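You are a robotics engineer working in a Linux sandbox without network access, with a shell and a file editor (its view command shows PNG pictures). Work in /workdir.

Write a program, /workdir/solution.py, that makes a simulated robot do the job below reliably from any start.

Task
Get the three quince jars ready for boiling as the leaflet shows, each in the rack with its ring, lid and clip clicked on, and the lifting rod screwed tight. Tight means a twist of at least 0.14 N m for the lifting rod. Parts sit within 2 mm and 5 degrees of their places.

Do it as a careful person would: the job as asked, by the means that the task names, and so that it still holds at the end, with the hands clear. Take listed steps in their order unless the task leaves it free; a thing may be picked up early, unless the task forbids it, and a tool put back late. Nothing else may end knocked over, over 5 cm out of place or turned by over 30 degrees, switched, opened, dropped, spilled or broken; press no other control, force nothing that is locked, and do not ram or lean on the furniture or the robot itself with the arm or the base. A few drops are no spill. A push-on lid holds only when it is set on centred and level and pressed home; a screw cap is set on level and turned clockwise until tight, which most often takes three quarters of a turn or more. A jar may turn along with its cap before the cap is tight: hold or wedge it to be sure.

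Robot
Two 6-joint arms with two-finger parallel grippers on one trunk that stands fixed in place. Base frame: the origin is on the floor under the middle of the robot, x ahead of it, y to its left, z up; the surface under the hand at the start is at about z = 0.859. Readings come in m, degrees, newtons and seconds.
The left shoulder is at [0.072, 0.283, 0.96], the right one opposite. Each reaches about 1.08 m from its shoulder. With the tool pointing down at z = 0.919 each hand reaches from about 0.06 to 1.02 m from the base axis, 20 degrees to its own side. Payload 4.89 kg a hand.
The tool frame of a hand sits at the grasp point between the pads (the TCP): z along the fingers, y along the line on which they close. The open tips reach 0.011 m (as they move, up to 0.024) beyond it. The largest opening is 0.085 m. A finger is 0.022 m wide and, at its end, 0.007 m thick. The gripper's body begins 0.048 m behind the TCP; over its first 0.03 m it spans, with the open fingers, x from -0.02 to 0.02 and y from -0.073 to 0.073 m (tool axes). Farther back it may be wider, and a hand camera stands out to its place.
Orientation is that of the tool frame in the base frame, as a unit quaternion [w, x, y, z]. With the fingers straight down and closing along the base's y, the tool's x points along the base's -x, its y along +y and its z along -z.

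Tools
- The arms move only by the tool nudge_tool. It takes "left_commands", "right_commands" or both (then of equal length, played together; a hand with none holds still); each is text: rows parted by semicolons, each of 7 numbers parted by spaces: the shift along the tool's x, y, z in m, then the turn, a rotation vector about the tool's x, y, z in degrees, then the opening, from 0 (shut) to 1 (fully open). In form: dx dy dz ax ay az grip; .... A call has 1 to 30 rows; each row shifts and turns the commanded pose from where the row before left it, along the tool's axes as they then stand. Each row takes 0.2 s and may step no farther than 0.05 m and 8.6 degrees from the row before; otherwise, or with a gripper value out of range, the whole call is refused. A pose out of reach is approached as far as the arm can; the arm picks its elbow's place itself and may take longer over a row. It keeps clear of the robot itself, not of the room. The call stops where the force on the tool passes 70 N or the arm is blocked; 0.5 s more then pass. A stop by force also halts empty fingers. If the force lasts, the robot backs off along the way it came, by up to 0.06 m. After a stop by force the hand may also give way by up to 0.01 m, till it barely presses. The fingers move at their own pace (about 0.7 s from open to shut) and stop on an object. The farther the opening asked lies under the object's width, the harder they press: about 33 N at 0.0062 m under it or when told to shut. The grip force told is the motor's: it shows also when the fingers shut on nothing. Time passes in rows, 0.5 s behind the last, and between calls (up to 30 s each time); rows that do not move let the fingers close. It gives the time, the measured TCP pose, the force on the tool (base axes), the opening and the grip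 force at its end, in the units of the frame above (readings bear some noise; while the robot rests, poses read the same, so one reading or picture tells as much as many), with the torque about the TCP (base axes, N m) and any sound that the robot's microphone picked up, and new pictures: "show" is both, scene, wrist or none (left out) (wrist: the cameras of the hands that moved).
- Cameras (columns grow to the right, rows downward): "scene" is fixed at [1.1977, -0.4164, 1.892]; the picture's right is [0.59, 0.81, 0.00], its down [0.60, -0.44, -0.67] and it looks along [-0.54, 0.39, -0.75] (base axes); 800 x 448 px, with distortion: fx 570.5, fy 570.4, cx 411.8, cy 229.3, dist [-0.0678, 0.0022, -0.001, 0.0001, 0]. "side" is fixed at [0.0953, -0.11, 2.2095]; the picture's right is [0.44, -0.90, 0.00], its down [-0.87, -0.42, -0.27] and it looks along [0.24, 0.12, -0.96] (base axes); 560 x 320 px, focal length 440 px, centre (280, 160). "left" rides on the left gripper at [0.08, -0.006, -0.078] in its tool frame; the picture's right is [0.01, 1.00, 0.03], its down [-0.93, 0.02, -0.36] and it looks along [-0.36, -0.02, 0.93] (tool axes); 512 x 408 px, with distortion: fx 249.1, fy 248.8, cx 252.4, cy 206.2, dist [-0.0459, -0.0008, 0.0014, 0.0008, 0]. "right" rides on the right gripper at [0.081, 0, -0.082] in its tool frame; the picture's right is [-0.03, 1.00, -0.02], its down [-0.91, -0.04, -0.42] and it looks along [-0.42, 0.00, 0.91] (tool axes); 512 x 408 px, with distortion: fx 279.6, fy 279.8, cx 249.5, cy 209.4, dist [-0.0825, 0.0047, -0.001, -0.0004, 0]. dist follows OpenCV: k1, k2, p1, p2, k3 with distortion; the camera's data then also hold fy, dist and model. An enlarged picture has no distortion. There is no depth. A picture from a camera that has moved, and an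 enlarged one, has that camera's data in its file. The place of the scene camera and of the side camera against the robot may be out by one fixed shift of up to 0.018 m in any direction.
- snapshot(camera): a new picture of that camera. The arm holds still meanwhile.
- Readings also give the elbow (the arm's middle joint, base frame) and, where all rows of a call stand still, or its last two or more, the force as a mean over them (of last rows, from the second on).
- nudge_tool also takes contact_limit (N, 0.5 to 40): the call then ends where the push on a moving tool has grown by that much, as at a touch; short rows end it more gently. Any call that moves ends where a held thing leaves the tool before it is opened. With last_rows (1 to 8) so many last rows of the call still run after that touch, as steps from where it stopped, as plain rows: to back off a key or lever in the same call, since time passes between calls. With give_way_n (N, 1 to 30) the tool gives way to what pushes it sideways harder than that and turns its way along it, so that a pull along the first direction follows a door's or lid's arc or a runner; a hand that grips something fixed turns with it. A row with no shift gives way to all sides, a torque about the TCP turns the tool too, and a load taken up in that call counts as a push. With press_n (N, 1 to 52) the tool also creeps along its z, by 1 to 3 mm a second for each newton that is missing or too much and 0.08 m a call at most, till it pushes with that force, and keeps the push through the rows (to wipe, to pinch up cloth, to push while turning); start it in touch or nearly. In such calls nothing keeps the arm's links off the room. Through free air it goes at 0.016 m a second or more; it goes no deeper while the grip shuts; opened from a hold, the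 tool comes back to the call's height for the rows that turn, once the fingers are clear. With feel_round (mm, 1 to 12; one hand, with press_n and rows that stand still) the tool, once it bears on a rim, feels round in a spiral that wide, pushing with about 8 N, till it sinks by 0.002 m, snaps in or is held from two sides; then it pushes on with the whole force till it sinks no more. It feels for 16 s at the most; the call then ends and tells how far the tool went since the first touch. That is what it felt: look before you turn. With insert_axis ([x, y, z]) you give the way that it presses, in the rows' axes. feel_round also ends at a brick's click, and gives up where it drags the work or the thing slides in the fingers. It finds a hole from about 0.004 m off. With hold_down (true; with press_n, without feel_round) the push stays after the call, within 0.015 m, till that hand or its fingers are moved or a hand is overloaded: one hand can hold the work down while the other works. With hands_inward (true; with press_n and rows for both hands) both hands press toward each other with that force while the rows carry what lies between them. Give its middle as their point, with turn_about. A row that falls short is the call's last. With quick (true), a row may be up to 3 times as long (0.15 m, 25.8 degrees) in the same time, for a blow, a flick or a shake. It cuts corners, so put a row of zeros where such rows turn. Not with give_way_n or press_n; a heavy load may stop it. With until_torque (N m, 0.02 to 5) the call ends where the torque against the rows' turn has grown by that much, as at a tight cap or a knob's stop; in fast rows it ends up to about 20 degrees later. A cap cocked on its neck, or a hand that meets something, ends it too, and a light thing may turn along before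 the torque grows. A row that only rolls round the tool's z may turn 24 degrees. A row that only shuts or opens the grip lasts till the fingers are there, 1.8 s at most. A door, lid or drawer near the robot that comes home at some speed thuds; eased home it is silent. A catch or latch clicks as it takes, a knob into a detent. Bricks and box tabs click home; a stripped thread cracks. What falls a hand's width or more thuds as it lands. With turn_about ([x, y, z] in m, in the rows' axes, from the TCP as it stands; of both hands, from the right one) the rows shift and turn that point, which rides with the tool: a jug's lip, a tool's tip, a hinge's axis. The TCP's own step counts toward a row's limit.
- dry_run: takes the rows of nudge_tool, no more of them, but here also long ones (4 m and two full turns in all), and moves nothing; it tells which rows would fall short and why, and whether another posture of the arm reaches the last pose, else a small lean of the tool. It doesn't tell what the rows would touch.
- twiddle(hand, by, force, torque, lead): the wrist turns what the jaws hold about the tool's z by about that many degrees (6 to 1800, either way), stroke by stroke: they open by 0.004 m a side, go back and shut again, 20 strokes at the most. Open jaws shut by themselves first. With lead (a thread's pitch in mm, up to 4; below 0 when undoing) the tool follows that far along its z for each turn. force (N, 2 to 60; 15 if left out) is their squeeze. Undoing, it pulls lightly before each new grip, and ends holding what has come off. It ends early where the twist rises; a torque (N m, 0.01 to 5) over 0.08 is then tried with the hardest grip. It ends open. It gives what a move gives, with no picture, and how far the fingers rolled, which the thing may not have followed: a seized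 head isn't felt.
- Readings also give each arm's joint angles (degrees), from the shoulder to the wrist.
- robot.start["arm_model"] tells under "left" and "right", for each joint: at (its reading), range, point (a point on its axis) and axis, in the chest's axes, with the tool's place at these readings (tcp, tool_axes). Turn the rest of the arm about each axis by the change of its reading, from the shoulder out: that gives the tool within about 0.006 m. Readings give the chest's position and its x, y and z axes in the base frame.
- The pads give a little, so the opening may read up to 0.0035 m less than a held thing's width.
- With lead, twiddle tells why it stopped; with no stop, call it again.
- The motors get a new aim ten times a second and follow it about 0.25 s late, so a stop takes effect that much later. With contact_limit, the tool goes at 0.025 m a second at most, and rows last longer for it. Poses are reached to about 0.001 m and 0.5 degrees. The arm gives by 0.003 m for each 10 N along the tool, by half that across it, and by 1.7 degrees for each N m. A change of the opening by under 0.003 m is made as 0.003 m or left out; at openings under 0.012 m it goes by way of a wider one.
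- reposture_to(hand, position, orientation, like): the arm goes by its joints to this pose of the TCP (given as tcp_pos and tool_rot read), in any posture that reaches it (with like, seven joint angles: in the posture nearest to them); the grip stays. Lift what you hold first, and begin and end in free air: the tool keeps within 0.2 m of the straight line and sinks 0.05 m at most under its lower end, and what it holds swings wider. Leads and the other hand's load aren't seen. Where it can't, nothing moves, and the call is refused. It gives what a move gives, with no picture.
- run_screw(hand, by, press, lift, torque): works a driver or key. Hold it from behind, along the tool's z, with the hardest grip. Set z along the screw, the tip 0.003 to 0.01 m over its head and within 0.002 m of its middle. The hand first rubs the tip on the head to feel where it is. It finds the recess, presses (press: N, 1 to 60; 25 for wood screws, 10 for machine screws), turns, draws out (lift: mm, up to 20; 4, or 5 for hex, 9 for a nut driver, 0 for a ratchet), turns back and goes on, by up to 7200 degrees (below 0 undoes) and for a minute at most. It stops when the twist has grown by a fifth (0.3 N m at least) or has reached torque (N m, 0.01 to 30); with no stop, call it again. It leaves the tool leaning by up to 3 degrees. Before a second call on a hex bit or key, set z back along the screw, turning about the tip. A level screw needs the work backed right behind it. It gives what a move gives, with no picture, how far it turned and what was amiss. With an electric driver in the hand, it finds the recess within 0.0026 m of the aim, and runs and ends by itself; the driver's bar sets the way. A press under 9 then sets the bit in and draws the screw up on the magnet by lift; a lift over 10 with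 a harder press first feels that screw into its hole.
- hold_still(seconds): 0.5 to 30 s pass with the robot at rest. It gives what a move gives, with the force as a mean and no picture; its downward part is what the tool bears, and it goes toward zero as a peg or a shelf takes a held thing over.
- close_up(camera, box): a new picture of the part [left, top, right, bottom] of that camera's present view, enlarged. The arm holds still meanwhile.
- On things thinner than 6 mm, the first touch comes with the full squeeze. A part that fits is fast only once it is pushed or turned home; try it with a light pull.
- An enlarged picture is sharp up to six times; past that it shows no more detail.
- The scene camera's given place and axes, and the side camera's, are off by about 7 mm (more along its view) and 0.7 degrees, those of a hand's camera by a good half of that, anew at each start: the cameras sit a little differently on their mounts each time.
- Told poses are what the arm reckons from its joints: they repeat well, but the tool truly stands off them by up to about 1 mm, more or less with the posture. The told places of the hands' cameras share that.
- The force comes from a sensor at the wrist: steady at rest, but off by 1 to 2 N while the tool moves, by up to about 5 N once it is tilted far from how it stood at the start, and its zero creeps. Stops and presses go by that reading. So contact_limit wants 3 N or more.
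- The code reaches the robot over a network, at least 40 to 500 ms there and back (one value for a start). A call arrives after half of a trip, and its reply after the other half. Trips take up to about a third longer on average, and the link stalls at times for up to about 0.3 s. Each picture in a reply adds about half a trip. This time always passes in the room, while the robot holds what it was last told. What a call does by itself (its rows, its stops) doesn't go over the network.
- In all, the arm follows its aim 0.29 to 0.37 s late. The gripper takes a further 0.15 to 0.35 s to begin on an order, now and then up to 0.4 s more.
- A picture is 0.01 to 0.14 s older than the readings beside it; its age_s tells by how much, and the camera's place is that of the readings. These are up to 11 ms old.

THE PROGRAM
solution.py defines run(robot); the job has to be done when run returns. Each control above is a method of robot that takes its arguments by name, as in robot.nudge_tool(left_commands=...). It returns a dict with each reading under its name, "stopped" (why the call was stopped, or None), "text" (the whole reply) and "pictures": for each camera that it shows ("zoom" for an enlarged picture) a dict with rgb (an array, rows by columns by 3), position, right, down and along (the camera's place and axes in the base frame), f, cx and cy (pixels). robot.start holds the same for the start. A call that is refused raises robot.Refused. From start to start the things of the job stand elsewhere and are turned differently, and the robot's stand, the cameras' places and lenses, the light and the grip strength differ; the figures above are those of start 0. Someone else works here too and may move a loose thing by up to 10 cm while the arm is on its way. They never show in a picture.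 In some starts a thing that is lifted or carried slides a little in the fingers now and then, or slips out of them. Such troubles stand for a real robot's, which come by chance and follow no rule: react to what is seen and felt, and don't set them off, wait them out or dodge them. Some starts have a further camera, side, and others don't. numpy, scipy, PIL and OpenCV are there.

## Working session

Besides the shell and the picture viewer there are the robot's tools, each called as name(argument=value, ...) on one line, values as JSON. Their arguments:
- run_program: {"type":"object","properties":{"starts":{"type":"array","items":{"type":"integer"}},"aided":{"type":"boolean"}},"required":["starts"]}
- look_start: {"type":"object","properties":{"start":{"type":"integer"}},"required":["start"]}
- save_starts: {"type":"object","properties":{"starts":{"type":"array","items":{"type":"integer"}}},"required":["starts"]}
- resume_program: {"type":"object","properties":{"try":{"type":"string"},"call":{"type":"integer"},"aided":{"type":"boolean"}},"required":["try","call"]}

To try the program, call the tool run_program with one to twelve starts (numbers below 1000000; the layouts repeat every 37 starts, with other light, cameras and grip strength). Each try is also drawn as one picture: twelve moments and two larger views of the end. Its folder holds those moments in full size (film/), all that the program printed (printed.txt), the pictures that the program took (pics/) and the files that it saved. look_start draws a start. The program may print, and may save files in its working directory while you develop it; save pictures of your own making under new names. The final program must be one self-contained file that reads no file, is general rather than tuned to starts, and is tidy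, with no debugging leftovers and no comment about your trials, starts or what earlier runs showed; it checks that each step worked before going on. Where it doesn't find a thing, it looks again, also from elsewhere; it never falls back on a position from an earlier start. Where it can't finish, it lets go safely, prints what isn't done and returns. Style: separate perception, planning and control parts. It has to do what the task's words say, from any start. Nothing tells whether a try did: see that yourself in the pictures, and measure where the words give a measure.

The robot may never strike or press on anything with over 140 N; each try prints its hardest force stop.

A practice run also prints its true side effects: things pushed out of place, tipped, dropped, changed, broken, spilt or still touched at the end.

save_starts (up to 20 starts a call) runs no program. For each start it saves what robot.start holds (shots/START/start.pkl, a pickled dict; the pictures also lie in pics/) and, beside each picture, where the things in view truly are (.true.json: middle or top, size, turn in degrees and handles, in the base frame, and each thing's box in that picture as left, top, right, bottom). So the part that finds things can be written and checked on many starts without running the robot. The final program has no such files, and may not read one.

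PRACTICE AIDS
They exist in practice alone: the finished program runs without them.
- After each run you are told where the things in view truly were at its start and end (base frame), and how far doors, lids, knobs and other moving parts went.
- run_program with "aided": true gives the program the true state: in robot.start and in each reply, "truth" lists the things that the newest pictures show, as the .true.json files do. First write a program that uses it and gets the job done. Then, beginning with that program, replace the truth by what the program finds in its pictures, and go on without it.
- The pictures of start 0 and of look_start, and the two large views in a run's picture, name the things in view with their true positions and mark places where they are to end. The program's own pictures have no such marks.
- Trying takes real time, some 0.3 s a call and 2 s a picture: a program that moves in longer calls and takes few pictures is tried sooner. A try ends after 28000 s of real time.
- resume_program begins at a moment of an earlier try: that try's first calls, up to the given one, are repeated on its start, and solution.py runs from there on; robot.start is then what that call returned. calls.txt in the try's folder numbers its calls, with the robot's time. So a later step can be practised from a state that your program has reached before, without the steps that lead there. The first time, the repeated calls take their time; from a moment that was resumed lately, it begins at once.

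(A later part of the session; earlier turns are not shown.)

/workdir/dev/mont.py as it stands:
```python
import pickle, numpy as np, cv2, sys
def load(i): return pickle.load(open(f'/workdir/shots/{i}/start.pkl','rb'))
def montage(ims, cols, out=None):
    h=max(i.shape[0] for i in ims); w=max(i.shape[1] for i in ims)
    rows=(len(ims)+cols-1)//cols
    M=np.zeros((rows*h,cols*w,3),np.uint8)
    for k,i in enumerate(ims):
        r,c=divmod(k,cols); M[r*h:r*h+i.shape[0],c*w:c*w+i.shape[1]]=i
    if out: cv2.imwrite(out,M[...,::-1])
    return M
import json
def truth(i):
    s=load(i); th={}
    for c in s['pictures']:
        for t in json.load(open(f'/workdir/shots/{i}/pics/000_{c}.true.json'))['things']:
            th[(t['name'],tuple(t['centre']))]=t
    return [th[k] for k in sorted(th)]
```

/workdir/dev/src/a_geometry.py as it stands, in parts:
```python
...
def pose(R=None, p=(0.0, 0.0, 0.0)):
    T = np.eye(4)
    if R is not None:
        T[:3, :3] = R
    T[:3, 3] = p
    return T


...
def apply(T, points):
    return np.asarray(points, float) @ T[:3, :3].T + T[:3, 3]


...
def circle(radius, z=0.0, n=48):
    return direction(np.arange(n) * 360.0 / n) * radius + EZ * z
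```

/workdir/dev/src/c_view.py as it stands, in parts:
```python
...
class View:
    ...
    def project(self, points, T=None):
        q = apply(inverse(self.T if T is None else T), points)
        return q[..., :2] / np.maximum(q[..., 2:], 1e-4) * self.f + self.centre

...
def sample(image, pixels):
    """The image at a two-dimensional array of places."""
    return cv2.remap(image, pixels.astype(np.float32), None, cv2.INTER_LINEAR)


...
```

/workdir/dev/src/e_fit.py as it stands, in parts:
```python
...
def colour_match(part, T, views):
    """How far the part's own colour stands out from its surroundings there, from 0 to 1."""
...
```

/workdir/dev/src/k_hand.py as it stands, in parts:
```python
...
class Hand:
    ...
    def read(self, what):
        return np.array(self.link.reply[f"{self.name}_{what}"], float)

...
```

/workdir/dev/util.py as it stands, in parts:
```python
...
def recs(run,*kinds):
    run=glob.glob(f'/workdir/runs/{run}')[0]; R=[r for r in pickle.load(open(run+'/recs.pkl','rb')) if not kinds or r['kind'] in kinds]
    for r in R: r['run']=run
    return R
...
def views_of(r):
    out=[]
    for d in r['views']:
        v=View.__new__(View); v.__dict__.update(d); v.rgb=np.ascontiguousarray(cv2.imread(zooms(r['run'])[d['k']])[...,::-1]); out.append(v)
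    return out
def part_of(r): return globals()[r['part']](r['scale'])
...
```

```bash
cd /workdir && cat dev/src/n_*.py
```

```text
# ======================================================================================
# Control: the job
# ======================================================================================

STUD = 3
THREAD_PITCH = 1.25 * MM
SNUG = 0.1
TIGHT = 0.26


class Job:
    """The steps of the leaflet. Seats 0 to 2 are the rack's collars; the rod goes on the STUD."""

    TRIES = 8
    DETOUR = 5

    def __init__(self, robot):
        self.link, self.planner = Link(robot), Planner()
        left, right = self.hands = [Hand(self.link, self.planner, name) for name in ("left", "right")]
        left.other, right.other = right, left
        self.lookout = Lookout(self.hands, self.planner)
        self.to_do = [kind for kind in (jar, ring, lid, clip) for _ in SEATS] + [rod]
        self.seats = []
        self.felt = np.empty((0, 3))
        self.unchecked = None

    def work(self):
        self.attempt(self.lookout.scan_room)
        for hand in self.hands:
            self.attempt(self.lookout.calibrate, hand)
        rack = self.lookout.rack
        parts = {kind: kind(rack.scale) for kind in set(self.to_do)}
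        reaches = [norm(apply(rack.T, SEATS) - hand.arm.base) for hand in self.hands]
        self.seats = list(np.argsort(-np.max(reaches, 0)))
        seats = itertools.cycle(self.seats)
        while self.to_do:
            kind = self.to_do[0]
            self.felt = self.felt[:0]
            self.attempt(self.install, parts[kind], STUD if kind is rod else next(seats))
            del self.to_do[0]

    def attempt(self, step, *arguments):
        """Does a step, and after a setback gets clear and tries it again."""
        setback = None
        for _ in range(self.TRIES):
            try:
                for hand in self.hands:
                    hand.withdraw()
                if isinstance(setback, RackMoved):
                    free = min(self.hands, key=lambda hand: bool(hand.load))
                    self.lookout.rack = self.lookout.search_rack(free)
                return step(*arguments)
            except Missing:
                raise
            except Setback as latest:
                setback = latest
                print(f"Trying again: {setback}.")
            if isinstance(setback, Astray):
                self.lookout.follow_up(setback.part, setback.place)
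            if self.holder:
                self.holder.load.setbacks += 1
        raise Setback("too many tries have failed")

    @property
    def holder(self):
        return next((hand for hand in self.hands if hand.load), None)

    def finish(self):
        """Puts down what is still held and takes the hands away."""
        for hand in sorted(self.hands, key=lambda hand: hand.load is not None):
            try:
                if hand.load:
                    self.put_down(hand)
                hand.withdraw()
                hand.park()
            except (Setback, self.link.robot.Refused) as setback:
                print(f"While clearing away: {setback}.")

    def install(self, part, seat):
        if self.holder and self.holder.load.setbacks > 1:
            raise Astray(part, self.put_down(self.holder), "needs a new grip")
        if not self.unchecked:
            hand = self.pass_on(self.holder or self.pick(self.lookout.locate(part), seat), seat)
            place = self.line_up(hand, seat)
            {"clip": self.click_on, "rod": self.screw_on}.get(part.name, self.set_on)(hand, place)
            self.unchecked = hand, inverse(self.lookout.rack.T) @ place
            hand.withdraw()
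        self.check_seated(part, seat)

    def pick(self, sighting, seat):
        """Lifts the part that is to go on this seat; returns the hand that holds it."""
        def later_cost(grip):
            load = Load(part, grip, inverse(grip.T), grip.width, T)
            return min(self.plan_placing(hand, load, seat)[0], self.DETOUR) if grip.placing else 1

        hand, part, T = sighting.hand, sighting.part, sighting.T
        self.lookout.follow_up(part, part.middle(T), first=False)
        obstacles = np.vstack([sighting.obstacles, self.felt])
        grip, goal, opening = self.planner.grip(hand, part, T, obstacles, later_cost)
        hand.travel(self.planner.raised(hand, backed(goal, 0.04), -goal[:3, 2]), opening)
        if not hand.feel(backed(goal, 0.04)):
            T = self.lookout.confirm(sighting)
        self.take(hand, part, T, grip, T @ inverse(sighting.T) @ goal, T)
        self.lookout.strike_off(part, part.middle(T))
        self.lookout.vacated.append(part.middle(T))
        hand.withdraw()
        return hand

    def take(self, hand, part, T, grip, goal, source):
        """Goes in along the fingers and shuts them. A thin part is taken with the tips down on
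        what it lies on."""
        opening = hand.opening
        thin = np.ptp(part.shape.cloud[:, 2]) < 6 * MM
        touched = hand.feel(backed(goal, 0.012))
        if not touched:
            hand.settle(backed(goal, 0.012))
            left = apply(inverse(hand.tool), goal[:3, 3])[2]
            touched = (hand.feel(backed(hand.aim, -left - 5 * MM), 0.6 * MM, 3) if thin
                       else hand.feel(backed(hand.aim, -left), 2 * MM))
        if apply(inverse(hand.tool), goal[:3, 3])[2] > 5 * MM:
            tips = box_cloud(gripper_boxes(opening)[:2])
            self.felt = np.vstack([self.felt, apply(hand.tool, tips[tips[:, 2] > tips[:, 2].max() - MM])])
            hand.move(backed(hand.aim, 0.04), step=0.01)
            raise Astray(part, part.middle(T), "could not be reached")
        if touched and not thin:
            hand.move(backed(hand.aim, tip_reach(grip.width) - tip_reach(opening) + MM))
        width = hand.grip(0)
        if not max(grip.width - 5 * MM, MM / 2) < width < grip.width + 3 * MM:
            hand.grip(opening)
            hand.move(backed(hand.aim, 0.04), step=0.01)
            raise Astray(part, part.middle(T), "did not come between the fingers as planned")
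        hand.load = Load(part, grip, inverse(hand.tool) @ T, width, source)

    def pass_on(self, hand, seat):
        """Gets the load into a grip in which it can be fitted, in a hand that reaches the seat;
        returns that hand."""
        fitter = hand if hand.load.grip.placing else hand.other
        own, other = (self.plan_placing(one, hand.load, seat)[0] for one in (fitter, fitter.other))
        if other + self.DETOUR < own and seat != self.seats[-1]:
            fitter = fitter.other
        while hand is not fitter or not hand.load.grip.placing:
            if not hand.load.grip.placing:
                hand = self.hand_over(hand, placing=seat != STUD or hand.other is fitter)
            elif seat == STUD:
                hand = self.hand_over(hand, placing=False)
            else:
                hand = self.relay(hand, seat)
        return hand

    def relay(self, giver, seat):
        """Passes the load to the other hand by way of the nearest seat, which is filled last."""
        part = giver.load.part
        place = self.line_up(giver, self.seats[-1])
        self.set_on(giver, place)
        self.lookout.follow_up(part, part.middle(place))
        giver.withdraw()
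        sighting = self.lookout.inspect(giver.other, part, part.middle(place))
        if sighting is None:
            raise Astray(part, part.middle(place), "has not stayed where it was set down")
        return self.pick(sighting, seat)

    def hand_over(self, giver, placing):
        """Passes the load to the other hand, which is returned."""
        taker, load = giver.other, giver.load
        for _ in range(3):
            taker.park()
            meeting, grip = self.planner.handover(giver, placing, self.lookout.rack)
            giver.travel(meeting)
            if self.lookout.measure_offered(giver, grip) < 6 * MM:
                break
        T = giver.tool @ load.T
        goal = T @ grip.T
        taker.move(backed(goal, 0.05), opening=grip.width + 2 * grip.gaps[0])
        taker.grip(taker.opening)
        self.take(taker, load.part, T, grip, goal, load.source)
        giver.release()
        giver.move(backed(giver.aim, 0.08), step=0.015)
        return taker

    def put_down(self, hand):
        """Sets the load down where it came from, and as it lay if the grip allows; returns that place."""
        load, place = hand.load, hand.load.part.middle(hand.load.source)
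        goal = load.source @ inverse(load.T)
        if goal[2, 2] > -0.6 or not hand.arm.reaches(goal):
            goal = pose(DOWN, place - load.part.middle(pose(DOWN) @ load.T))
        hand.other.park()
        hand.travel(self.planner.raised(hand, goal))
        hand.feel(shifted(hand.aim, -EZ * (self.planner.TRAVEL_HEIGHT + 2 * MM)))
        hand.release()
        hand.withdraw()
        return place

    def seat_pose(self, part, seat):
        """Where the part belongs: on the stud, in a collar, or on the jar that stands there."""
        rack = self.lookout.rack
        place = np.zeros(3) if seat == STUD else SEATS[seat] * rack.scale
        place = next((T[:3, 3] for _, other, T in self.lookout.fitted if other == seat), place)
        return rack.T @ pose(p=[*place[:2], part.seat])

    def plan_placing(self, hand, load, seat):
        place = self.seat_pose(load.part, seat)
        return self.planner.placing(hand, load, place, self.lookout.fitted_cloud(seat))

    def line_up(self, hand, seat):
        """Brings the load close over its seat, by sight; returns the pose that it is to end in."""
        load, part, lookout = hand.load, hand.load.part, self.lookout

        def goal():
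            return self.seat_pose(part, seat) @ turn @ inverse(load.T)

        def measure():
            before = goal()
            lookout.measure_load(hand, lookout.watch(hand, part, hand.tool @ load.T, seat))
            return apart(before @ load.T, goal() @ load.T, part.shape.cloud)

        for _ in range(3):
            hand.other.park()
            turn = self.plan_placing(hand, load, seat)[1]
            if turn is None:
                raise Setback(f"there is no room to fit the {part.name}")
            hand.travel(self.planner.raised(hand, goal()))
            if measure() < 0.01:
                break
        for _ in range(4):
            entry = shifted(goal(), EZ * (part.entry + 4 * MM))
            hand.move(shifted(entry, EZ * max(hand.aim[2, 3] - entry[2, 3], 0)))
            if hand.feel(entry):
                raise Setback(f"something is in the way of the {part.name}")
            if measure() < 3.5 * MM:
                entry = shifted(goal(), EZ * (part.entry + 2 * MM))
                hand.move(entry)
                hand.settle(entry)
                return goal() @ load.T
        raise Setback(f"the {part.name} does not keep still in the fingers")

    def lower(self, hand, place, beyond, step=1.5 * MM):
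        """Goes straight down till it touches; returns how high the load has stayed over its place."""
        def height():
            return (hand.tool @ load.T)[2, 3] - place[2, 3]

        load = hand.load
        hand.move(shifted(hand.aim, -EZ * (height() + beyond)), step=step, contact_limit=4)
        return height()

    def set_on(self, hand, place):
        part = hand.load.part
        if self.lower(hand, place, (0.5 if part.name == "ring" else 3) * MM) > 3 * MM:
            raise Setback(f"the {part.name} does not go down on its seat")
        hand.release()

    def click_on(self, hand, place):
        """Presses the clip home as it is held, and failing that with the tips of the shut fingers."""
        part, self.link.clicked = hand.load.part, False
        if self.lower(hand, place, 2 * MM) > 6 * MM:
            raise Setback("the clip does not go down over the lid")
        hand.press_till_click()
        hand.release()
        if not self.link.clicked:
            hand.move(backed(hand.aim, 0.025))
            hand.grip(0)
            hand.feel(backed(hand.aim, -0.025), MM)
            if not hand.press_till_click():
                raise Astray(part, part.middle(place), "does not click on")

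    def screw_on(self, hand, place):
        """Starts the thread with the rod still held, tries it with a light pull, takes a new grip
        right over the stud and turns till the twist rises."""
        load, stud = hand.load, place[:3, 3]
        height = self.lower(hand, place, -2 * MM, MM)
        if not 3 * MM < height < 12 * MM:
            raise Setback("the rod does not come to stand on the stud")
        hand.move(*(shifted(turned(hand.aim, rot(-EZ, turn), stud), -EZ * THREAD_PITCH * turn / 360)
                    for turn in np.arange(0, hand.arm.roll(hand.aim) + 165, 8)))
        if not hand.feel(shifted(hand.aim, EZ * 5 * MM), 0.5 * MM, 3):
            raise Setback("the rod's thread has not caught")
        hand.release()
        hand.move(pose(axes(-EZ, x=hand.aim[:3, 0]), stud + EZ * (load.grip.T[2, 3] + height)))
        hand.settle(hand.aim)
        for _ in range(6):
            if hand.twiddle(by=1080, lead=THREAD_PITCH / MM, torque=SNUG) and hand.tighten(TIGHT):
                return
        raise Astray(load.part, load.part.middle(place), "does not get tight")

    def check_seated(self, part, seat):
        """Looks whether the part that was let go has stayed in its place, and notes it as fitted.
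        Clips and the rod have shown that by their click and their twist."""
        lookout, (hand, place) = self.lookout, self.unchecked
        filled = tuple({other for _, other, _ in lookout.fitted})
        if part.name not in ("clip", "rod"):
            lookout.rack.filled = tuple({*filled, seat})
            hand.grip(FULL_OPENING)
            views = lookout.watch(hand, part, lookout.rack.T @ place, seat)
            T = seated(part, lookout.rack.T @ place, views)
            if T is None:
                self.unchecked, lookout.rack.filled = None, filled
                raise Astray(part, part.middle(lookout.rack.T @ place), "does not sit right")
            place = inverse(lookout.rack.T) @ T
        self.unchecked = None
        lookout.fitted.append((part, seat, place))


def run(robot):
    cv2.setNumThreads(1)
    job = Job(robot)
    try:
        job.work()
    except (Setback, robot.Refused) as setback:
        print(f"Giving up: {setback}.")
    finally:
        job.finish()
    if job.to_do:
        print("Not fitted:", ", ".join(kind.__name__ for kind in job.to_do))
    else:
        print("All three jars are closed in the rack, and the lifting rod is tight.")
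```

```bash
cd /workdir && cat dev/dbg.py dev/rec.py dev/util.py dev/ed.py dev/lg.sh dev/v.py; ls runs | tail -30
```

```text
NAMES={'jar':'bottling jar','lid':'glass lid','ring':'rubber ring','rod':'lifting rod','clip':'spring clip'}
RECS=[]
def slim(v): return {k:x for k,x in v.__dict__.items() if k not in('rgb','free','edges')}
def note(kind,views=(),**kw):
    RECS.append(dict(kind=kind,n=LOG.n,views=[slim(v) for v in views],scale=JOB.lookout.rack and JOB.lookout.rack.scale,table=JOB.planner.table,**kw))
    pickle.dump(RECS,open('recs.pkl','wb'))
def true_of(part,T):
    L=[t for tt in getattr(LOG,'truths',[])[::-1] for t in tt if t['name']==NAMES[part.name]]
    return min(L,key=lambda t:norm(np.array(t['centre'])-part.middle(T))) if L else None
def vs(part,T):
    t=true_of(part,T); s=f'at {np.round(part.middle(T),3).tolist()} tilt {angle_between(T[:3,2],EZ):.0f} yaw {heading(T[:3,0]):.0f}'
    return s+(f' ERR {np.round((part.middle(T)-t["centre"])/MM,1).tolist()} true tilt {t["tilt"]} yaw {t["yaw"]:.0f}' if t else '')
def hook(cls,name):
    def deco(f):
        old=cls[name] if isinstance(cls,dict) else getattr(cls,name)
        new=lambda *a,**k:f(old,*a,**k)
        cls.__setitem__(name,new) if isinstance(cls,dict) else setattr(cls,name,new)
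    return deco
@hook(Hand,'look')
def _(old,s,*a):
    v=old(s,*a); v.n=LOG.n; v.k=LOG.pics; LOG.pics+=1; return v
@hook(Setback,'__init__')
def _(old,s,*a): old(s,*a); dbg('!! SETBACK',*a)
@hook(Job,'__init__')
def _(old,s,r):
    global JOB; JOB=s; old(s,r)
@hook(Job,'install')
def _(old,s,part,seat):
    dbg('==',part.name,int(seat),f'call {LOG.n} cpu {time.process_time():.0f}'); L=s.lookout
    note('state',rack=(L.rack.T,L.rack.scale,L.rack.filled),fitted=[(p.name,k,T) for p,k,T in L.fitted],tall=s.planner.tall,fix=[h.fix for h in s.hands],aims=[(h.aim,h.opening) for h in s.hands],leads={p.name:list(v) for p,v in L.leads.items()},todo=len(s.to_do),seats=s.seats,loaded=any(h.load for h in s.hands))
    return old(s,part,seat)
@hook(Lookout,'inspect')
def _(old,s,hand,part,place):
    dbg('== inspect',hand.name,part.name,place); r=old(s,hand,part,place)
    if r is None: dbg('== nothing there')
    else: note('sighting',r.views,part=part.name,T=r.T,obstacles=r.obstacles,true=true_of(part,r.T))
    return r
@hook(Lookout,'convincing')
def _(old,s,part,score,T,views):
    dbg('== seen',part.name,f'score {score:.2f}',[round(float(agreement(part.shape,T,[v])),2) for v in views],f'col {colour_match(part,T,views):.2f}',vs(part,T)); note('inspect',views,part=part.name,T=T,score=score,true=true_of(part,T)); return old(s,part,score,T,views)
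@hook(Lookout,'confirm')
def _(old,s,g):
    T=old(s,g); dbg('== confirm',np.round((g.part.middle(T)-g.part.middle(g.T))/MM,1)); return T
@hook(Planner,'grip')
def _(old,s,hand,part,T,obs,lc):
    g,goal,op=old(s,hand,part,T,obs,lc); dbg('== grip',f'cost {g.cost:.1f} placing {g.placing} w {g.width/MM:.0f} open {op/MM:.0f} lean {angle_between(goal[:3,2],-EZ):.0f} roll {hand.arm.roll(goal):.0f} room {clearance(shifted(goal,EZ*.004),gripper_boxes(op),obs)/MM:.1f}'); return g,goal,op
@hook(Planner,'handover')
def _(old,s,giver,*a):
    T,g=old(s,giver,*a); dbg('== handover',T[:3,3],T[:3,2],g.placing); return T,g
@hook(globals(),'fit_held')
def _(old,shape,T0,tool,views):
    score,T=old(shape,T0,tool,views); part=[h.load.part for h in JOB.hands if h.load][0]
    dbg('== held',f'score {score:.2f}',[round(float(agreement(shape,T,[v])),2) for v in views],'d',np.round((part.middle(T)-part.middle(T0))@tool[:3,:3]/MM,1),np.round(rotvec(T[:3,:3]@T0[:3,:3].T)@tool[:3,:3],1),vs(part,T)); note('held',views,part=part.name,T=T,T0=T0,tool=tool,score=score,true=true_of(part,T)); return score,T
@hook(globals(),'spot_rack')
def _(old,view,z,filled=()):
    r=old(view,z,filled); note('spot',[view],z=z,filled=filled,T=r and r.T,known=JOB.lookout.rack and JOB.lookout.rack.T)
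    if r is None: dbg('-- no rack in',view.n)
    return r
@hook(globals(),'refit_rack')
def _(old,view,guess,known):
    r=old(view,guess,known); dbg('-- rack',view.n,r and np.round((r.centre-known.centre)/MM,1)); return r
@hook(Job,'lower')
def _(old,*a,**k):
    r=old(*a,**k); dbg('== lowered, high by',round(r/MM,1)); return r
@hook(globals(),'seated')
def _(old,part,place,views):
    t=true_of(part,place); score,T=best_fit(part.shape,place,views); r=old(part,place,views)
    dbg('== SEATED',part.name,r is not None,f'free {score:.2f}',np.round((part.middle(T)-part.middle(place))/MM,1),f'{angle_between(T[:3,2],EZ):.0f}deg col {colour_match(part,T,views):.2f}','| place',vs(part,place)); note('seated',views,part=part.name,T=T,place=place,true=t)
    return r
@hook(Job,'plan_placing')
def _(old,s,hand,load,seat):
    c,t=old(s,hand,load,seat); s.holder and dbg('-- placing',hand.name,float(c),None if t is None else round(heading(t[:3,0]))); return c,t
@hook(Job,'relay')
def _(old,s,*a): dbg('== relay'); return old(s,*a)
@hook(globals(),'run')
def _(old,robot):
    import traceback
    try: old(Rec(robot))
    except Exception: dbg(traceback.format_exc()); print('CRASH',[l for l in traceback.format_exc().split('\n') if '^^' not in l][-4:])
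@hook(Job,'work')
def _(old,s):
    if LOG.start.get('t',0)<1: return old(s)
    run_,call=json.load(open('/workdir/dev/resume.json')); R=[r for r in pickle.load(open(f'/workdir/runs/{run_}/recs.pkl','rb')) if r['kind']=='state' and r['n']==call][0]
    L=s.lookout; L.rack=Rack(*R['rack']); s.planner.table=R['table']; s.planner.tall=R['tall']; parts={k.__name__:k(L.rack.scale) for k in set(s.to_do)}
    L.fitted=[(parts[n],k,T) for n,k,T in R['fitted']]
    for h,f,(a,o) in zip(s.hands,R['fix'],R['aims']): h.fix=f; h.aim=a; h.opening=o
    tr=LOG.snapshot(camera='scene')['truth']
    for n,p in parts.items(): L.leads[p]=R['leads'].get(n) or [np.array(t['centre']) for t in tr if t['name']==NAMES[n] and norm((t['centre']-L.rack.centre)[:2])>.09]
    s.seats=R['seats']; seats=s.seats*4+[STUD]; del s.to_do[:-R['todo']]
    while s.to_do:
        s.felt=s.felt[:0]; s.attempt(s.install,parts[s.to_do[0].__name__],seats[-len(s.to_do)]); del s.to_do[0]


import pickle, time, json
class Rec:
    """dev only: logs calls"""
    def __init__(s,robot):
        s.r=robot; s.start=robot.start; s.Refused=robot.Refused; s.n=0; s.f=open('log.txt','w'); s.truth=robot.start.get('truth'); s.t0=time.time(); s.truths=[]; s.pics=0
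        global LOG; LOG=s
        if not all(h in s.start.get('pictures',{}) for h in ('left','right')) or 'left_tcp_pos' not in s.start:
            st=dict(robot.hold_still(seconds=0.5)); st['pictures']={h:robot.snapshot(camera=h)['pictures'][h] for h in ('left','right')}
            if 'arm_model' in s.start: st['arm_model']=s.start['arm_model']
            s.start=st; s.n=3
    def say(s,*a): print(*a,file=s.f,flush=True)
    def __getattr__(s,tool):
        def call(**kw):
            t=time.time()
            rep=getattr(s.r,tool)(**kw); s.n+=1
            h='left' if 'left_commands' in kw else 'right' if 'right_commands' in kw else kw.get('hand')
            o={k:(v.count(';')+1 if 'commands' in k else v) for k,v in kw.items()}
            line=f'#{s.n} [{time.time()-s.t0:.0f}s] t={rep.get("t")} {tool} {o}'
            if h: line+=f' p={rep[h+"_tcp_pos"]} F={rep[h+"_force"]} M={rep[h+"_torque"]} w={rep[h+"_grip_width"]} ff={rep[h+"_finger_force"]}'
            if rep.get('stopped'): line+=' STOP: '+str(rep['stopped'])
            extra=[l for l in rep['text'].split('\n') if l and not l.startswith(('left_','right_','t:','chest','left joints','right joints','stops so far','stopped in'))]
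            if extra and tool not in('close_up','snapshot'): line+=' | '+' / '.join(extra)
            s.say(line)
            if rep.get('truth'): s.truth=rep['truth']; s.truths=(s.truths+[rep['truth']])[-2:]
            return rep
        return call
def dbg(*a): LOG.say(*[np.round(x,4).tolist() if isinstance(x,(np.ndarray,float)) else x for x in a])
def tru(name,near=None):
    L=[t for t in LOG.truth if t['name']==name]
    if near is not None: L.sort(key=lambda t:norm(np.array(t['centre'])-near))
    return L
import sys,time,pickle,glob,json; sys.path.insert(0,'/workdir'); sys.path.insert(0,'/workdir/dev')
from mont import *
for _f in sorted(glob.glob('/workdir/dev/src/*.py')): exec(compile(open(_f).read(),_f,'exec'))
np.set_printoptions(precision=3,suppress=True,linewidth=160)
def mk(d):
    v=View.__new__(View); v.__dict__.update(d)
    if v.rgb.ndim<3: v.rgb=cv2.imdecode(v.rgb,1)
    return v
def data(run):
    d=pickle.load(open(f'/workdir/runs/{run}/data.pkl','rb'))
    return {k:([mk(x) for x in v] if isinstance(v,list) and v and isinstance(v[0],dict) and 'rgb' in v[0] else v) for k,v in d.items()}
def rect(v,T,xr,yr,res=0.1,grid=5,s=1):
    gx=np.arange(xr[0],xr[1],res); gy=np.arange(yr[1],yr[0],-res); X,Y=np.meshgrid(gx,gy)
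    uv=v.project(apply(T,np.stack([X,Y,0*X],-1)*MM*s)).astype(np.float32)
    im=cv2.remap(v.rgb,uv[...,0],uv[...,1],cv2.INTER_CUBIC)
    for x in np.arange(np.ceil(xr[0]/grid)*grid,xr[1],grid):
        c=int(round((x-xr[0])/res)); im[::4,c]=(255,255,0); cv2.putText(im,str(int(x)),(c,12),0,0.35,(255,0,0),1)
    for y in np.arange(np.ceil(yr[0]/grid+.01)*grid,yr[1],grid):
        c=int(round((yr[1]-y)/res)); im[c,::4]=(255,255,0); cv2.putText(im,str(int(y)),(0,c),0,0.35,(255,0,0),1)
    return im
def pic(f):
    p=json.load(open(f[:-4]+'.json')); p['rgb']=cv2.imread(f)[...,::-1]; return p
def show(ims,cols,sc=1,flip=False,out='m'):
    montage([np.ascontiguousarray(cv2.resize(i[::-1,::-1] if flip else i,None,fx=sc,fy=sc,interpolation=cv2.INTER_AREA if sc<1 else cv2.INTER_CUBIC)) for i in ims],cols,f'/workdir/view/{out}.png')
RUNS=[r.split('/')[-1] for r in sorted(glob.glob('/workdir/runs/013_*'))]
def overlay(v,shape,T,rad=.05,size=256,col=(255,0,255),text=None,others=()):
    m=apply(T,shape.middle); c=v.project(m); h=rad/v.pixel_size(m); k=size/(2*h)
    A=np.array([[k,0,-k*(c[0]-h)],[0,k,-k*(c[1]-h)]]); im=cv2.warpAffine(v.rgb,A,(size,size),flags=cv2.INTER_CUBIC)
    for sh,TT,cl in ((shape,T,col),*others):
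        if cl is None: continue
        p,_=seen_outline(sh,TT,v)
        for q in v.project(p)*k+A[:,2]:
            x,y=int(round(q[0])),int(round(q[1]))
            if 0<=x<size and 0<=y<size: im[y,x]=cl; im[y:y+(size>200)+1,x]=cl
    if text: cv2.putText(im,text,(2,12),0,.42,(0,0,0),3); cv2.putText(im,text,(2,12),0,.42,(255,255,0),1)
    return im
def recs(run,*kinds):
    run=glob.glob(f'/workdir/runs/{run}')[0]; R=[r for r in pickle.load(open(run+'/recs.pkl','rb')) if not kinds or r['kind'] in kinds]
    for r in R: r['run']=run
    return R
import functools
@functools.cache
def zooms(run): return sorted(glob.glob(run+'/pics/*zoom.png'),key=lambda f:int(f.split('/')[-1].split('_')[0]))
def views_of(r):
    out=[]
    for d in r['views']:
        v=View.__new__(View); v.__dict__.update(d); v.rgb=np.ascontiguousarray(cv2.imread(zooms(r['run'])[d['k']])[...,::-1]); out.append(v)
    return out
def part_of(r): return globals()[r['part']](r['scale'])
def dots(v,P,col=(255,0,255),im=None):
    im=v.rgb.copy() if im is None else im
    for q in v.project(P): cv2.circle(im,(int(np.clip(q[0],-9,9999)),int(np.clip(q[1],-9,9999))),1,col,-1)
    return im
def sub(p,*pairs):
    p=p if p.startswith('/') else '/workdir/dev/src/'+p; s=open(p).read()
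    for a,b in zip(pairs[::2],pairs[1::2]):
        assert s.count(a)==1,(p,a,s.count(a)); s=s.replace(a,b)
    open(p,'w').write(s)
def span(p,a,b,new):
    """replace from a up to (not including) b"""
    p=p if p.startswith('/') else '/workdir/dev/src/'+p; s=open(p).read(); assert s.count(a)==1,(p,a,s.count(a))
    i=s.index(a); j=s.index(b,i+1) if b else len(s); open(p,'w').write(s[:i]+new+s[j:])
#!/bin/bash
# lg.sh run from_pattern nlines [all]
f=$(ls -d /workdir/runs/$1 | tail -1)/log.txt
if [ -z "$4" ]; then grep -v '^#\|^--' $f; else grep -v 'close_up' $f | sed 's/nudge_tool //;s/_commands//;s/\[[0-9]*s\] //;s/the commanded pose is now the measured one//;s/the force on the tool changed by as much as was asked/touch/' ; fi | sed -n "/$2/,\$p" | head -$3 | sed 's/ at \[[^]]*\]//;s/, /,/g' | cut -c1-${W:-170}
import sys; sys.path.insert(0,'/workdir/dev')
from util import *
# v.py run kinds from to [scale] [cols]: views with fitted outline
run,kinds,a,b=sys.argv[1],sys.argv[2].split(','),int(sys.argv[3]),int(sys.argv[4]); ims=[]
for r in recs(run,*kinds):
    if a<=r['n']<=b:
        for v in views_of(r):
            im=v.rgb.copy()
            if 'part' in r:
                for q in v.project(seen_outline(part_of(r).shape,r['T'],v)[0]): cv2.circle(im,(int(round(q[0])),int(round(q[1]))),1,(255,0,255),-1)
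            im=np.ascontiguousarray(im[::-1,::-1]); cv2.putText(im,f"{r['kind']} {v.n}",(4,22),0,.7,(255,255,0),2); ims.append(im)
show(ims,int(sys.argv[6]) if len(sys.argv)>6 else 4,float(sys.argv[5]) if len(sys.argv)>5 else .6); print(len(ims))
018_start26
018_start33
019_start26
020_start1
020_start15
020_start25
020_start26
020_start27
020_start3
020_start6
020_start8
021_start1
021_start10
021_start11
021_start15
021_start4
021_start5
021_start7
021_start9
022_start12
022_start13
022_start14
022_start16
022_start17
022_start18
022_start19
022_start4
023_start4
024_start4
025_start4
```

```bash
cd /workdir && cat > dev/t_w.py <<'E'
import re,glob,collections,sys
import numpy as np
D=collections.defaultdict(list)
for f in sorted(glob.glob('runs/02[0-9]_*/log.txt')+glob.glob('runs/03*/log.txt')):
    L=open(f).read().split('\n'); part=None; w=None
    for i,l in enumerate(L):
        m=re.match(r'== (jar|ring|lid|clip|rod) \d',l)
        if m: part=m.group(1)
        m=re.match(r'== grip .* w (\d+)',l)
        if m: w=int(m.group(1))
        m=re.search(r' w=([\d.]+) ff=([\d.]+)',l)
        if m and w and float(m.group(2))>8:
            F0=re.search(r'F=\[([^\]]*)\]',l).group(1); nx=[x for x in L[i+1:i+4] if ' F=' in x]
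            F1=re.search(r'F=\[([^\]]*)\]',nx[0]).group(1) if nx else '0,0,0'
            D[part,round(w/6)].append((round(float(m.group(1))*1000-w,1),float(m.group(2)),float(F0.split(',')[2]),float(F1.split(',')[2]),f[5:16])); w=None
for k,v in D.items():
    a=np.array([x[:4] for x in v]); print(k,len(v),'dw',np.percentile(a[:,0],[0,5,50,95,100]).round(1),'ff',np.percentile(a[:,1],[0,50,100]),'Fz grip',np.percentile(a[:,2],[0,5,50,95,100]).round(1),'after',np.percentile(a[:,3],[0,5,50,95,100]).round(1))
print(sorted(D['ring',2])[:5])
E
python3 dev/t_w.py; W=230 dev/lg.sh '022_start19' '#411' 16 all; cat dev/stats.py dev/t_held.py
```

```text
('jar', 8) 27 dw [-0.6 -0.6 -0.1  0.2  0.2] ff [30.2 38.2 41.7] Fz grip [-0.5 -0.5  0.5  2.1  3.6] after [-3.1 -3.  -1.9 -1.3 -1. ]
('ring', 2) 76 dw [-11.   -0.1   0.4   0.9   0.9] ff [30.9 36.3 42.5] Fz grip [-0.6 -0.2  0.4  1.5  1.7] after [-1.6 -1.1 -0.4  0.4  1.4]
('lid', 8) 28 dw [-0.6 -0.5  0.3  1.   1. ] ff [30.4 38.7 41.7] Fz grip [-0.4 -0.3  0.2  1.8  4.7] after [-1.7 -1.6 -0.9 -0.5 -0.4]
('clip', 2) 7 dw [-0.5 -0.4  0.   0.2  0.2] ff [31.6 37.4 41.9] Fz grip [-0.7 -0.6  0.7  1.4  1.5] after [-2.1 -2.  -0.2  0.3  0.5]
('clip', 10) 43 dw [-62.   -0.6  -0.1   0.5   0.6] ff [30.6 36.2 42.3] Fz grip [-1.1 -0.8  0.7  3.1 19.3] after [-2.  -1.8 -0.4  0.7  1.9]
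('rod', 5) 2 dw [0.4 0.4 0.4 0.4 0.4] ff [41.6 41.8 42. ] Fz grip [-0.4 -0.4 -0.   0.3  0.3] after [-2.3 -2.3 -2.1 -1.9 -1.9]
('jar', 9) 46 dw [-0.8 -0.6 -0.2  0.3  0.4] ff [31.  35.9 41.9] Fz grip [-0.5 -0.   0.5  1.2  3.9] after [-3.  -2.9 -2.1 -1.6 -1.1]
('lid', 9) 44 dw [-1.  -0.4  0.4  1.2  1.2] ff [31.5 36.1 41.9] Fz grip [-0.4 -0.2  0.5  2.7  3.4] after [-1.9 -1.4 -0.5  0.6  0.8]
('clip', 1) 14 dw [-2.3 -2.3 -2.1 -1.9 -1.8] ff [27.6  32.65 37.2 ] Fz grip [-1.  -0.7  0.   0.6  0.6] after [-2.3 -2.  -0.4  0.2  0.5]
('rod', 2) 16 dw [-0.7 -0.6 -0.4  0.1  0.1] ff [30.8  36.35 42.  ] Fz grip [-0.2 -0.1  0.6  1.6  2.3] after [-2.8 -2.4 -1.  -0.4 -0.2]
[(-11.0, 30.9, 0.9, 1.4, '022_start19'), (-2.0, 38.2, 0.7, 0.1, '022_start19'), (-0.2, 32.0, 0.0, -0.3, '021_start9/'), (-0.1, 37.7, 0.0, -0.8, '022_start16'), (-0.1, 37.7, 0.8, 0.2, '022_start19')]
import sys; sys.path.insert(0,'/workdir/dev')
from util import *
import collections,re
S=collections.defaultdict(list)
for run in sorted(sum((glob.glob('/workdir/runs/'+g) for g in sys.argv[1:]),[])):
    run=run.split('/')[-1]
    for r in recs(run,'inspect','held','seated'):
        if not r.get('true') or 'score' not in r: continue
        p=part_of(r) if r['part']+str(r['scale']) not in S.get('c',{}) else None
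        key=r['part']+str(r['scale']); S.setdefault('c',{}); S['c'][key]=p=p or S['c'][key]
        e=norm(p.middle(r['T'])-r['true']['centre'])/MM
        S[r['kind'],r['part'],e<2.5].append((round(float(r['score']),2),run[:3]+'_'+run[9:],r['n'],round(float(e),1)))
S.pop('c')
for k in sorted(S):
    v=sorted(S[k]); print(k[0],k[1],bool(k[2]),len(v),'median',v[len(v)//2][0],str(v[:2] if k[2] else v[-3:]).replace("'",'').replace(', ',' '))
import sys; sys.path.insert(0,'/workdir/dev')
from util import *
# refit the held records whose error was large
import collections
D=collections.defaultdict(list)
for run in sorted(sum((glob.glob('/workdir/runs/'+a) for a in sys.argv[1:]),[])):
    for r in recs(run.split('/')[-1],'held'):
        p=part_of(r); e=norm(p.middle(r['T'])-r['true']['centre'])/MM; D[p.name].append(e)
        if e>2.5:
            V=views_of(r); s,T=fit_held(p.shape,r['T0'],r['tool'],V)
            print(run[-11:],r['n'],p.name,len(V),f"{r['score']:.2f} {e:.1f} -> {s:.2f}",np.round((p.middle(T)-r['true']['centre'])/MM,1),np.round([agreement(p.shape,T,[v]) for v in V],2))
for k,v in D.items(): print(k,len(v),np.percentile(v,[50,90,100]).round(1))
```

```bash
cd /workdir && cat > dev/t_tab.py <<'E'
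import sys; sys.path.insert(0,'/workdir/dev')
from util import *
rows=[]
for run in sorted(glob.glob('runs/02[0-2]_*')):
    for r in recs(run[5:],'sighting'):
        if r['part']!='ring': continue
        part=part_of(r); V=views_of(r); T=r['T']; s=r['scale']
        mark=np.array([(x,y,3) for x in(-2.5,0,2.5) for y in(30,32.5,35)])*MM*s
        def col(T):
            out=[]
            for v in V:
                inner,outer=(np.median(np.log(sample(v.rgb,v.project(p)[None])[0]+20.)@part.tint) for p in(apply(T,mark),apply(T,EZ*.003)+circle(.042,n=24)))
                out.append(inner-outer)
            return np.median([0]+out*2)
        C=np.array([col(T@pose(rot(EZ,a))) for a in range(0,360,5)])
        far=C[5:-4]
        print(run[5:],r['n'],f'own {C[0]:.2f} best other {far.max():.2f} at {25+5*far.argmax()} body {colour_match(part,T,V):.2f}')
E
python3 dev/t_tab.py | awk '{printf "%s %s %s/%s/%s | ", $1,$2,$4,$7,$11} END{print ""}' | sed 's/_start/:/g'
```

```text
020:1 305 2.07/0.02/1.00 | 020:1 376 2.04/0.02/1.00 | 020:1 439 2.00/0.41/1.00 | 020:15 315 1.11/0.05/1.00 | 020:15 356 1.13/0.06/1.00 | 020:15 401 1.19/0.06/1.00 | 020:25 321 2.47/0.07/1.00 | 020:25 368 2.43/0.05/1.00 | 020:25 412 2.43/0.04/1.00 | 020:26 312 1.60/0.08/1.00 | 020:26 349 1.18/0.33/1.00 | 020:26 393 1.60/0.20/1.00 | 020:26 430 1.10/0.25/1.00 | 020:26 473 1.47/0.06/1.00 | 020:27 328 2.52/0.06/1.00 | 020:27 369 2.71/0.06/1.00 | 020:27 412 2.70/0.04/1.00 | 020:3 308 2.67/0.09/1.00 | 020:3 354 0.95/0.27/1.00 | 020:3 397 2.70/0.24/1.00 | 020:3 442 2.66/0.07/1.00 | 020:6 308 2.40/0.06/1.00 | 020:6 382 2.36/0.04/1.00 | 020:6 435 2.50/0.08/1.00 | 020:8 320 1.82/0.04/1.00 | 020:8 364 1.74/0.01/1.00 | 020:8 420 1.77/0.05/1.00 | 021:1 304 2.04/0.02/1.00 | 021:1 346 2.18/0.04/1.00 | 021:1 389 2.09/0.07/1.00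 | 021:10 348 1.38/0.05/1.00 | 021:10 392 1.41/0.09/1.00 | 021:10 433 1.74/0.10/1.00 | 021:11 330 1.76/0.07/1.00 | 021:11 371 1.48/0.08/1.00 | 021:11 413 1.46/0.03/1.00 | 021:15 309 1.17/0.05/1.00 | 021:15 351 1.13/0.06/1.00 | 021:15 391 1.11/0.06/1.00 | 021:4 304 2.38/0.13/1.00 | 021:4 345 2.34/0.06/1.00 | 021:4 391 2.30/0.07/1.00 | 021:5 470 2.24/0.04/1.00 | 021:5 514 2.50/0.05/1.00 | 021:5 557 2.27/0.05/1.00 | 021:7 307 1.98/0.06/1.00 | 021:7 352 1.98/0.05/1.00 | 021:7 393 1.91/0.04/1.00 | 021:7 439 1.47/0.15/1.00 | 021:9 308 2.02/0.03/1.00 | 021:9 352 1.96/0.02/1.00 | 021:9 394 1.91/0.05/1.00 | 022:12 356 2.49/0.05/1.00 | 022:12 397 2.49/0.06/1.00 | 022:12 440 2.55/0.07/1.00 | 022:13 357 2.45/0.06/1.00 | 022:13 401 2.40/0.11/1.00 | 022:13 442 2.49/0.07/1.00 | 022:14 367 2.54/0.08/1.00 | 022:14 410 2.67/0.11/1.00 | 022:14 452 2.59/0.05/1.00 | 022:16 307 2.53/0.05/1.00 | 022:16 350 2.06/0.11/1.00 | 022:16 391 1.97/0.07/1.00 | 022:17 316 1.87/0.06/1.00 | 022:17 358 1.73/0.04/1.00 | 022:17 399 1.89/0.05/1.00 | 022:18 364 2.25/0.01/1.00 | 022:18 374 2.27/0.04/1.00 | 022:18 417 2.23/0.11/1.00 | 022:18 427 2.29/0.04/1.00 | 022:18 438 2.22/0.10/1.00 | 022:18 448 2.27/0.03/1.00 | 022:18 459 2.23/0.11/1.00 | 022:18 469 2.28/0.04/1.00 | 022:18 480 2.22/0.09/1.00 | 022:18 490 2.29/0.03/1.00 | 022:19 363 2.20/0.13/1.00 | 022:19 411 0.05/2.34/1.00 | 022:19 432 2.31/0.07/1.00 | 022:19 452 2.22/0.07/1.00 | 022:19 497 1.55/0.07/1.00 | 022:4 327 2.35/0.14/1.00 | 022:4 368 2.31/0.06/1.00 | 022:4 410 2.27/0.07/1.00 | 
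```

```bash
cd /workdir && W=200 dev/lg.sh '022_start19' '#414' 12 all; python3 dev/t_held.py '022_*'
```

```text
022_start14 905 rod 4 0.56 12.5 -> 0.56 [0.5 8.9 8.7] [0.39 0.42 0.46 0.52]
022_start14 916 rod 4 0.53 16.1 -> 0.53 [ 0.6 12.  10.7] [0.38 0.42 0.41 0.48]
022_start19 569 lid 2 0.55 4.7 -> 0.55 [3.2 1.  3.3] [0.62 0.15]
022_start19 582 lid 3 0.42 6.8 -> 0.42 [ 5.1  2.9 -3.4] [0.57 0.18 0.29]
jar 76 [0.9 1.5 2.1]
ring 43 [1.2 1.8 2.4]
lid 79 [1.2 1.9 6.8]
clip 44 [1.1 1.8 2.3]
rod 17 [ 1.3  6.3 16.1]
```

```bash
cd /workdir && W=200 dev/lg.sh '022_start19' '#415' 12 all; python3 dev/v.py 022_start14 held 900 930 0.5 4; dev/lg.sh 022_start14 '== rod' 30
```

```text
#415 t=670.5 {'right': 3,'contact_limit': 4} p=[0.4887,-0.3939,0.9162] F=[0.8,-0.4,1.1] M=[0.08,0.11,0.01] w=0.0144 ff=0.0
#416 t=671.5 {'right': 1} p=[0.4901,-0.3944,0.9168] F=[0.1,0.1,0.8] M=[0.01,0.02,0.0] w=0.0144 ff=0.2
#417 t=672.6 {'right': 1} p=[0.4889,-0.3936,0.9165] F=[0.4,0.2,0.6] M=[-0.03,0.05,0.0] w=0.0144 ff=0.0
#418 t=673.6 {'right': 1} p=[0.4897,-0.3944,0.9167] F=[1.0,0.2,0.5] M=[-0.02,0.15,-0.01] w=0.0144 ff=0.1
#419 t=677.9 {'right': 17,'contact_limit': 3} p=[0.4896,-0.3942,0.9004] F=[0.3,-0.1,0.8] M=[0.04,0.05,0.02] w=0.0144 ff=0.0
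#420 t=679.3 {'right': 1} p=[0.4895,-0.3941,0.9004] F=[0.2,0.5,0.7] M=[0.03,0.09,0.25] w=0.009 ff=38.2
#421 t=681.6 {'right': 8} p=[0.4891,-0.3946,1.0122] F=[0.5,0.1,0.1] M=[-0.01,0.07,-0.01] w=0.0 ff=30.5 STOP: stopped in row 8 (right hand): the held thing left the tool; 
!! SETBACK the ring slipped out of the fingers
== ring 1 call 421 cpu 116
== inspect right ring [0.5186,-0.41,0.9949]
#422 t=687.7 {'right': 22} p=[0.534,-0.4598,1.0482] F=[0.6,0.7,0.6] M=[-0.08,0.1,-0.02] w=0.085 ff=0.0 | heard: crash
#424 t=689.5 {'right': 4} p=[0.589,-0.4092,1.0481] F=[0.5,-0.3,0.6] M=[0.04,0.07,-0.01] w=0.085 ff=0.1
12
== rod 3 call 876 cpu 293
== inspect left rod [0.4694,0.5006,0.8821]
== seen rod score 0.64 [0.56,0.53,0.57,0.68,0.62] col 1.00 tilt 86 yaw 173 ERR [0.6,0.3,-0.5] true tilt 86 yaw -7
== grip cost 1.6 placing False w 10 open 26 lean 0 roll -38 room 11.0
== confirm [0.6,0.0,0.0]
== handover [0.4691,0.3053,1.0796] [0.0,-0.6821,-0.7312] True
== held score 0.56 [0.39,0.42,0.46,0.52] d [0.9,-0.6,-12.3] [0.1,-14.1,-0.0] tilt 57 yaw -91 ERR [0.5,8.9,8.7] true tilt 43 yaw 86
== handover [0.4691,0.3053,1.0855] [0.0,-0.7668,-0.6419] True
== held score 0.53 [0.38,0.42,0.41,0.48] d [0.6,-0.4,-4.1] [-0.1,-3.7,0.4] tilt 54 yaw -90 ERR [0.6,12.0,10.7] true tilt 36 yaw 86
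== handover [0.4691,0.3053,1.0857] [0.0,-0.7871,-0.6169] True
== held score 0.68 [0.66,0.6,0.62,0.49] d [-1.5,0.4,17.0] [0.0,17.9,-0.4] tilt 34 yaw -90 ERR [-0.5,0.8,-1.6] true tilt 34 yaw 86
== held score 0.76 [0.68,0.74] d [0.5,0.1,-1.5] [0.1,-0.1,-0.0] tilt 0 yaw 129 ERR [-0.1,-0.2,0.3] true tilt 0 yaw -54
== held score 0.66 [0.61,0.62] d [-0.7,-0.2,0.5] [0.3,0.3,-8.0] tilt 0 yaw 137 ERR [0.6,-0.8,-0.8] true tilt 0 yaw -54
== lowered,high by 8.3
```

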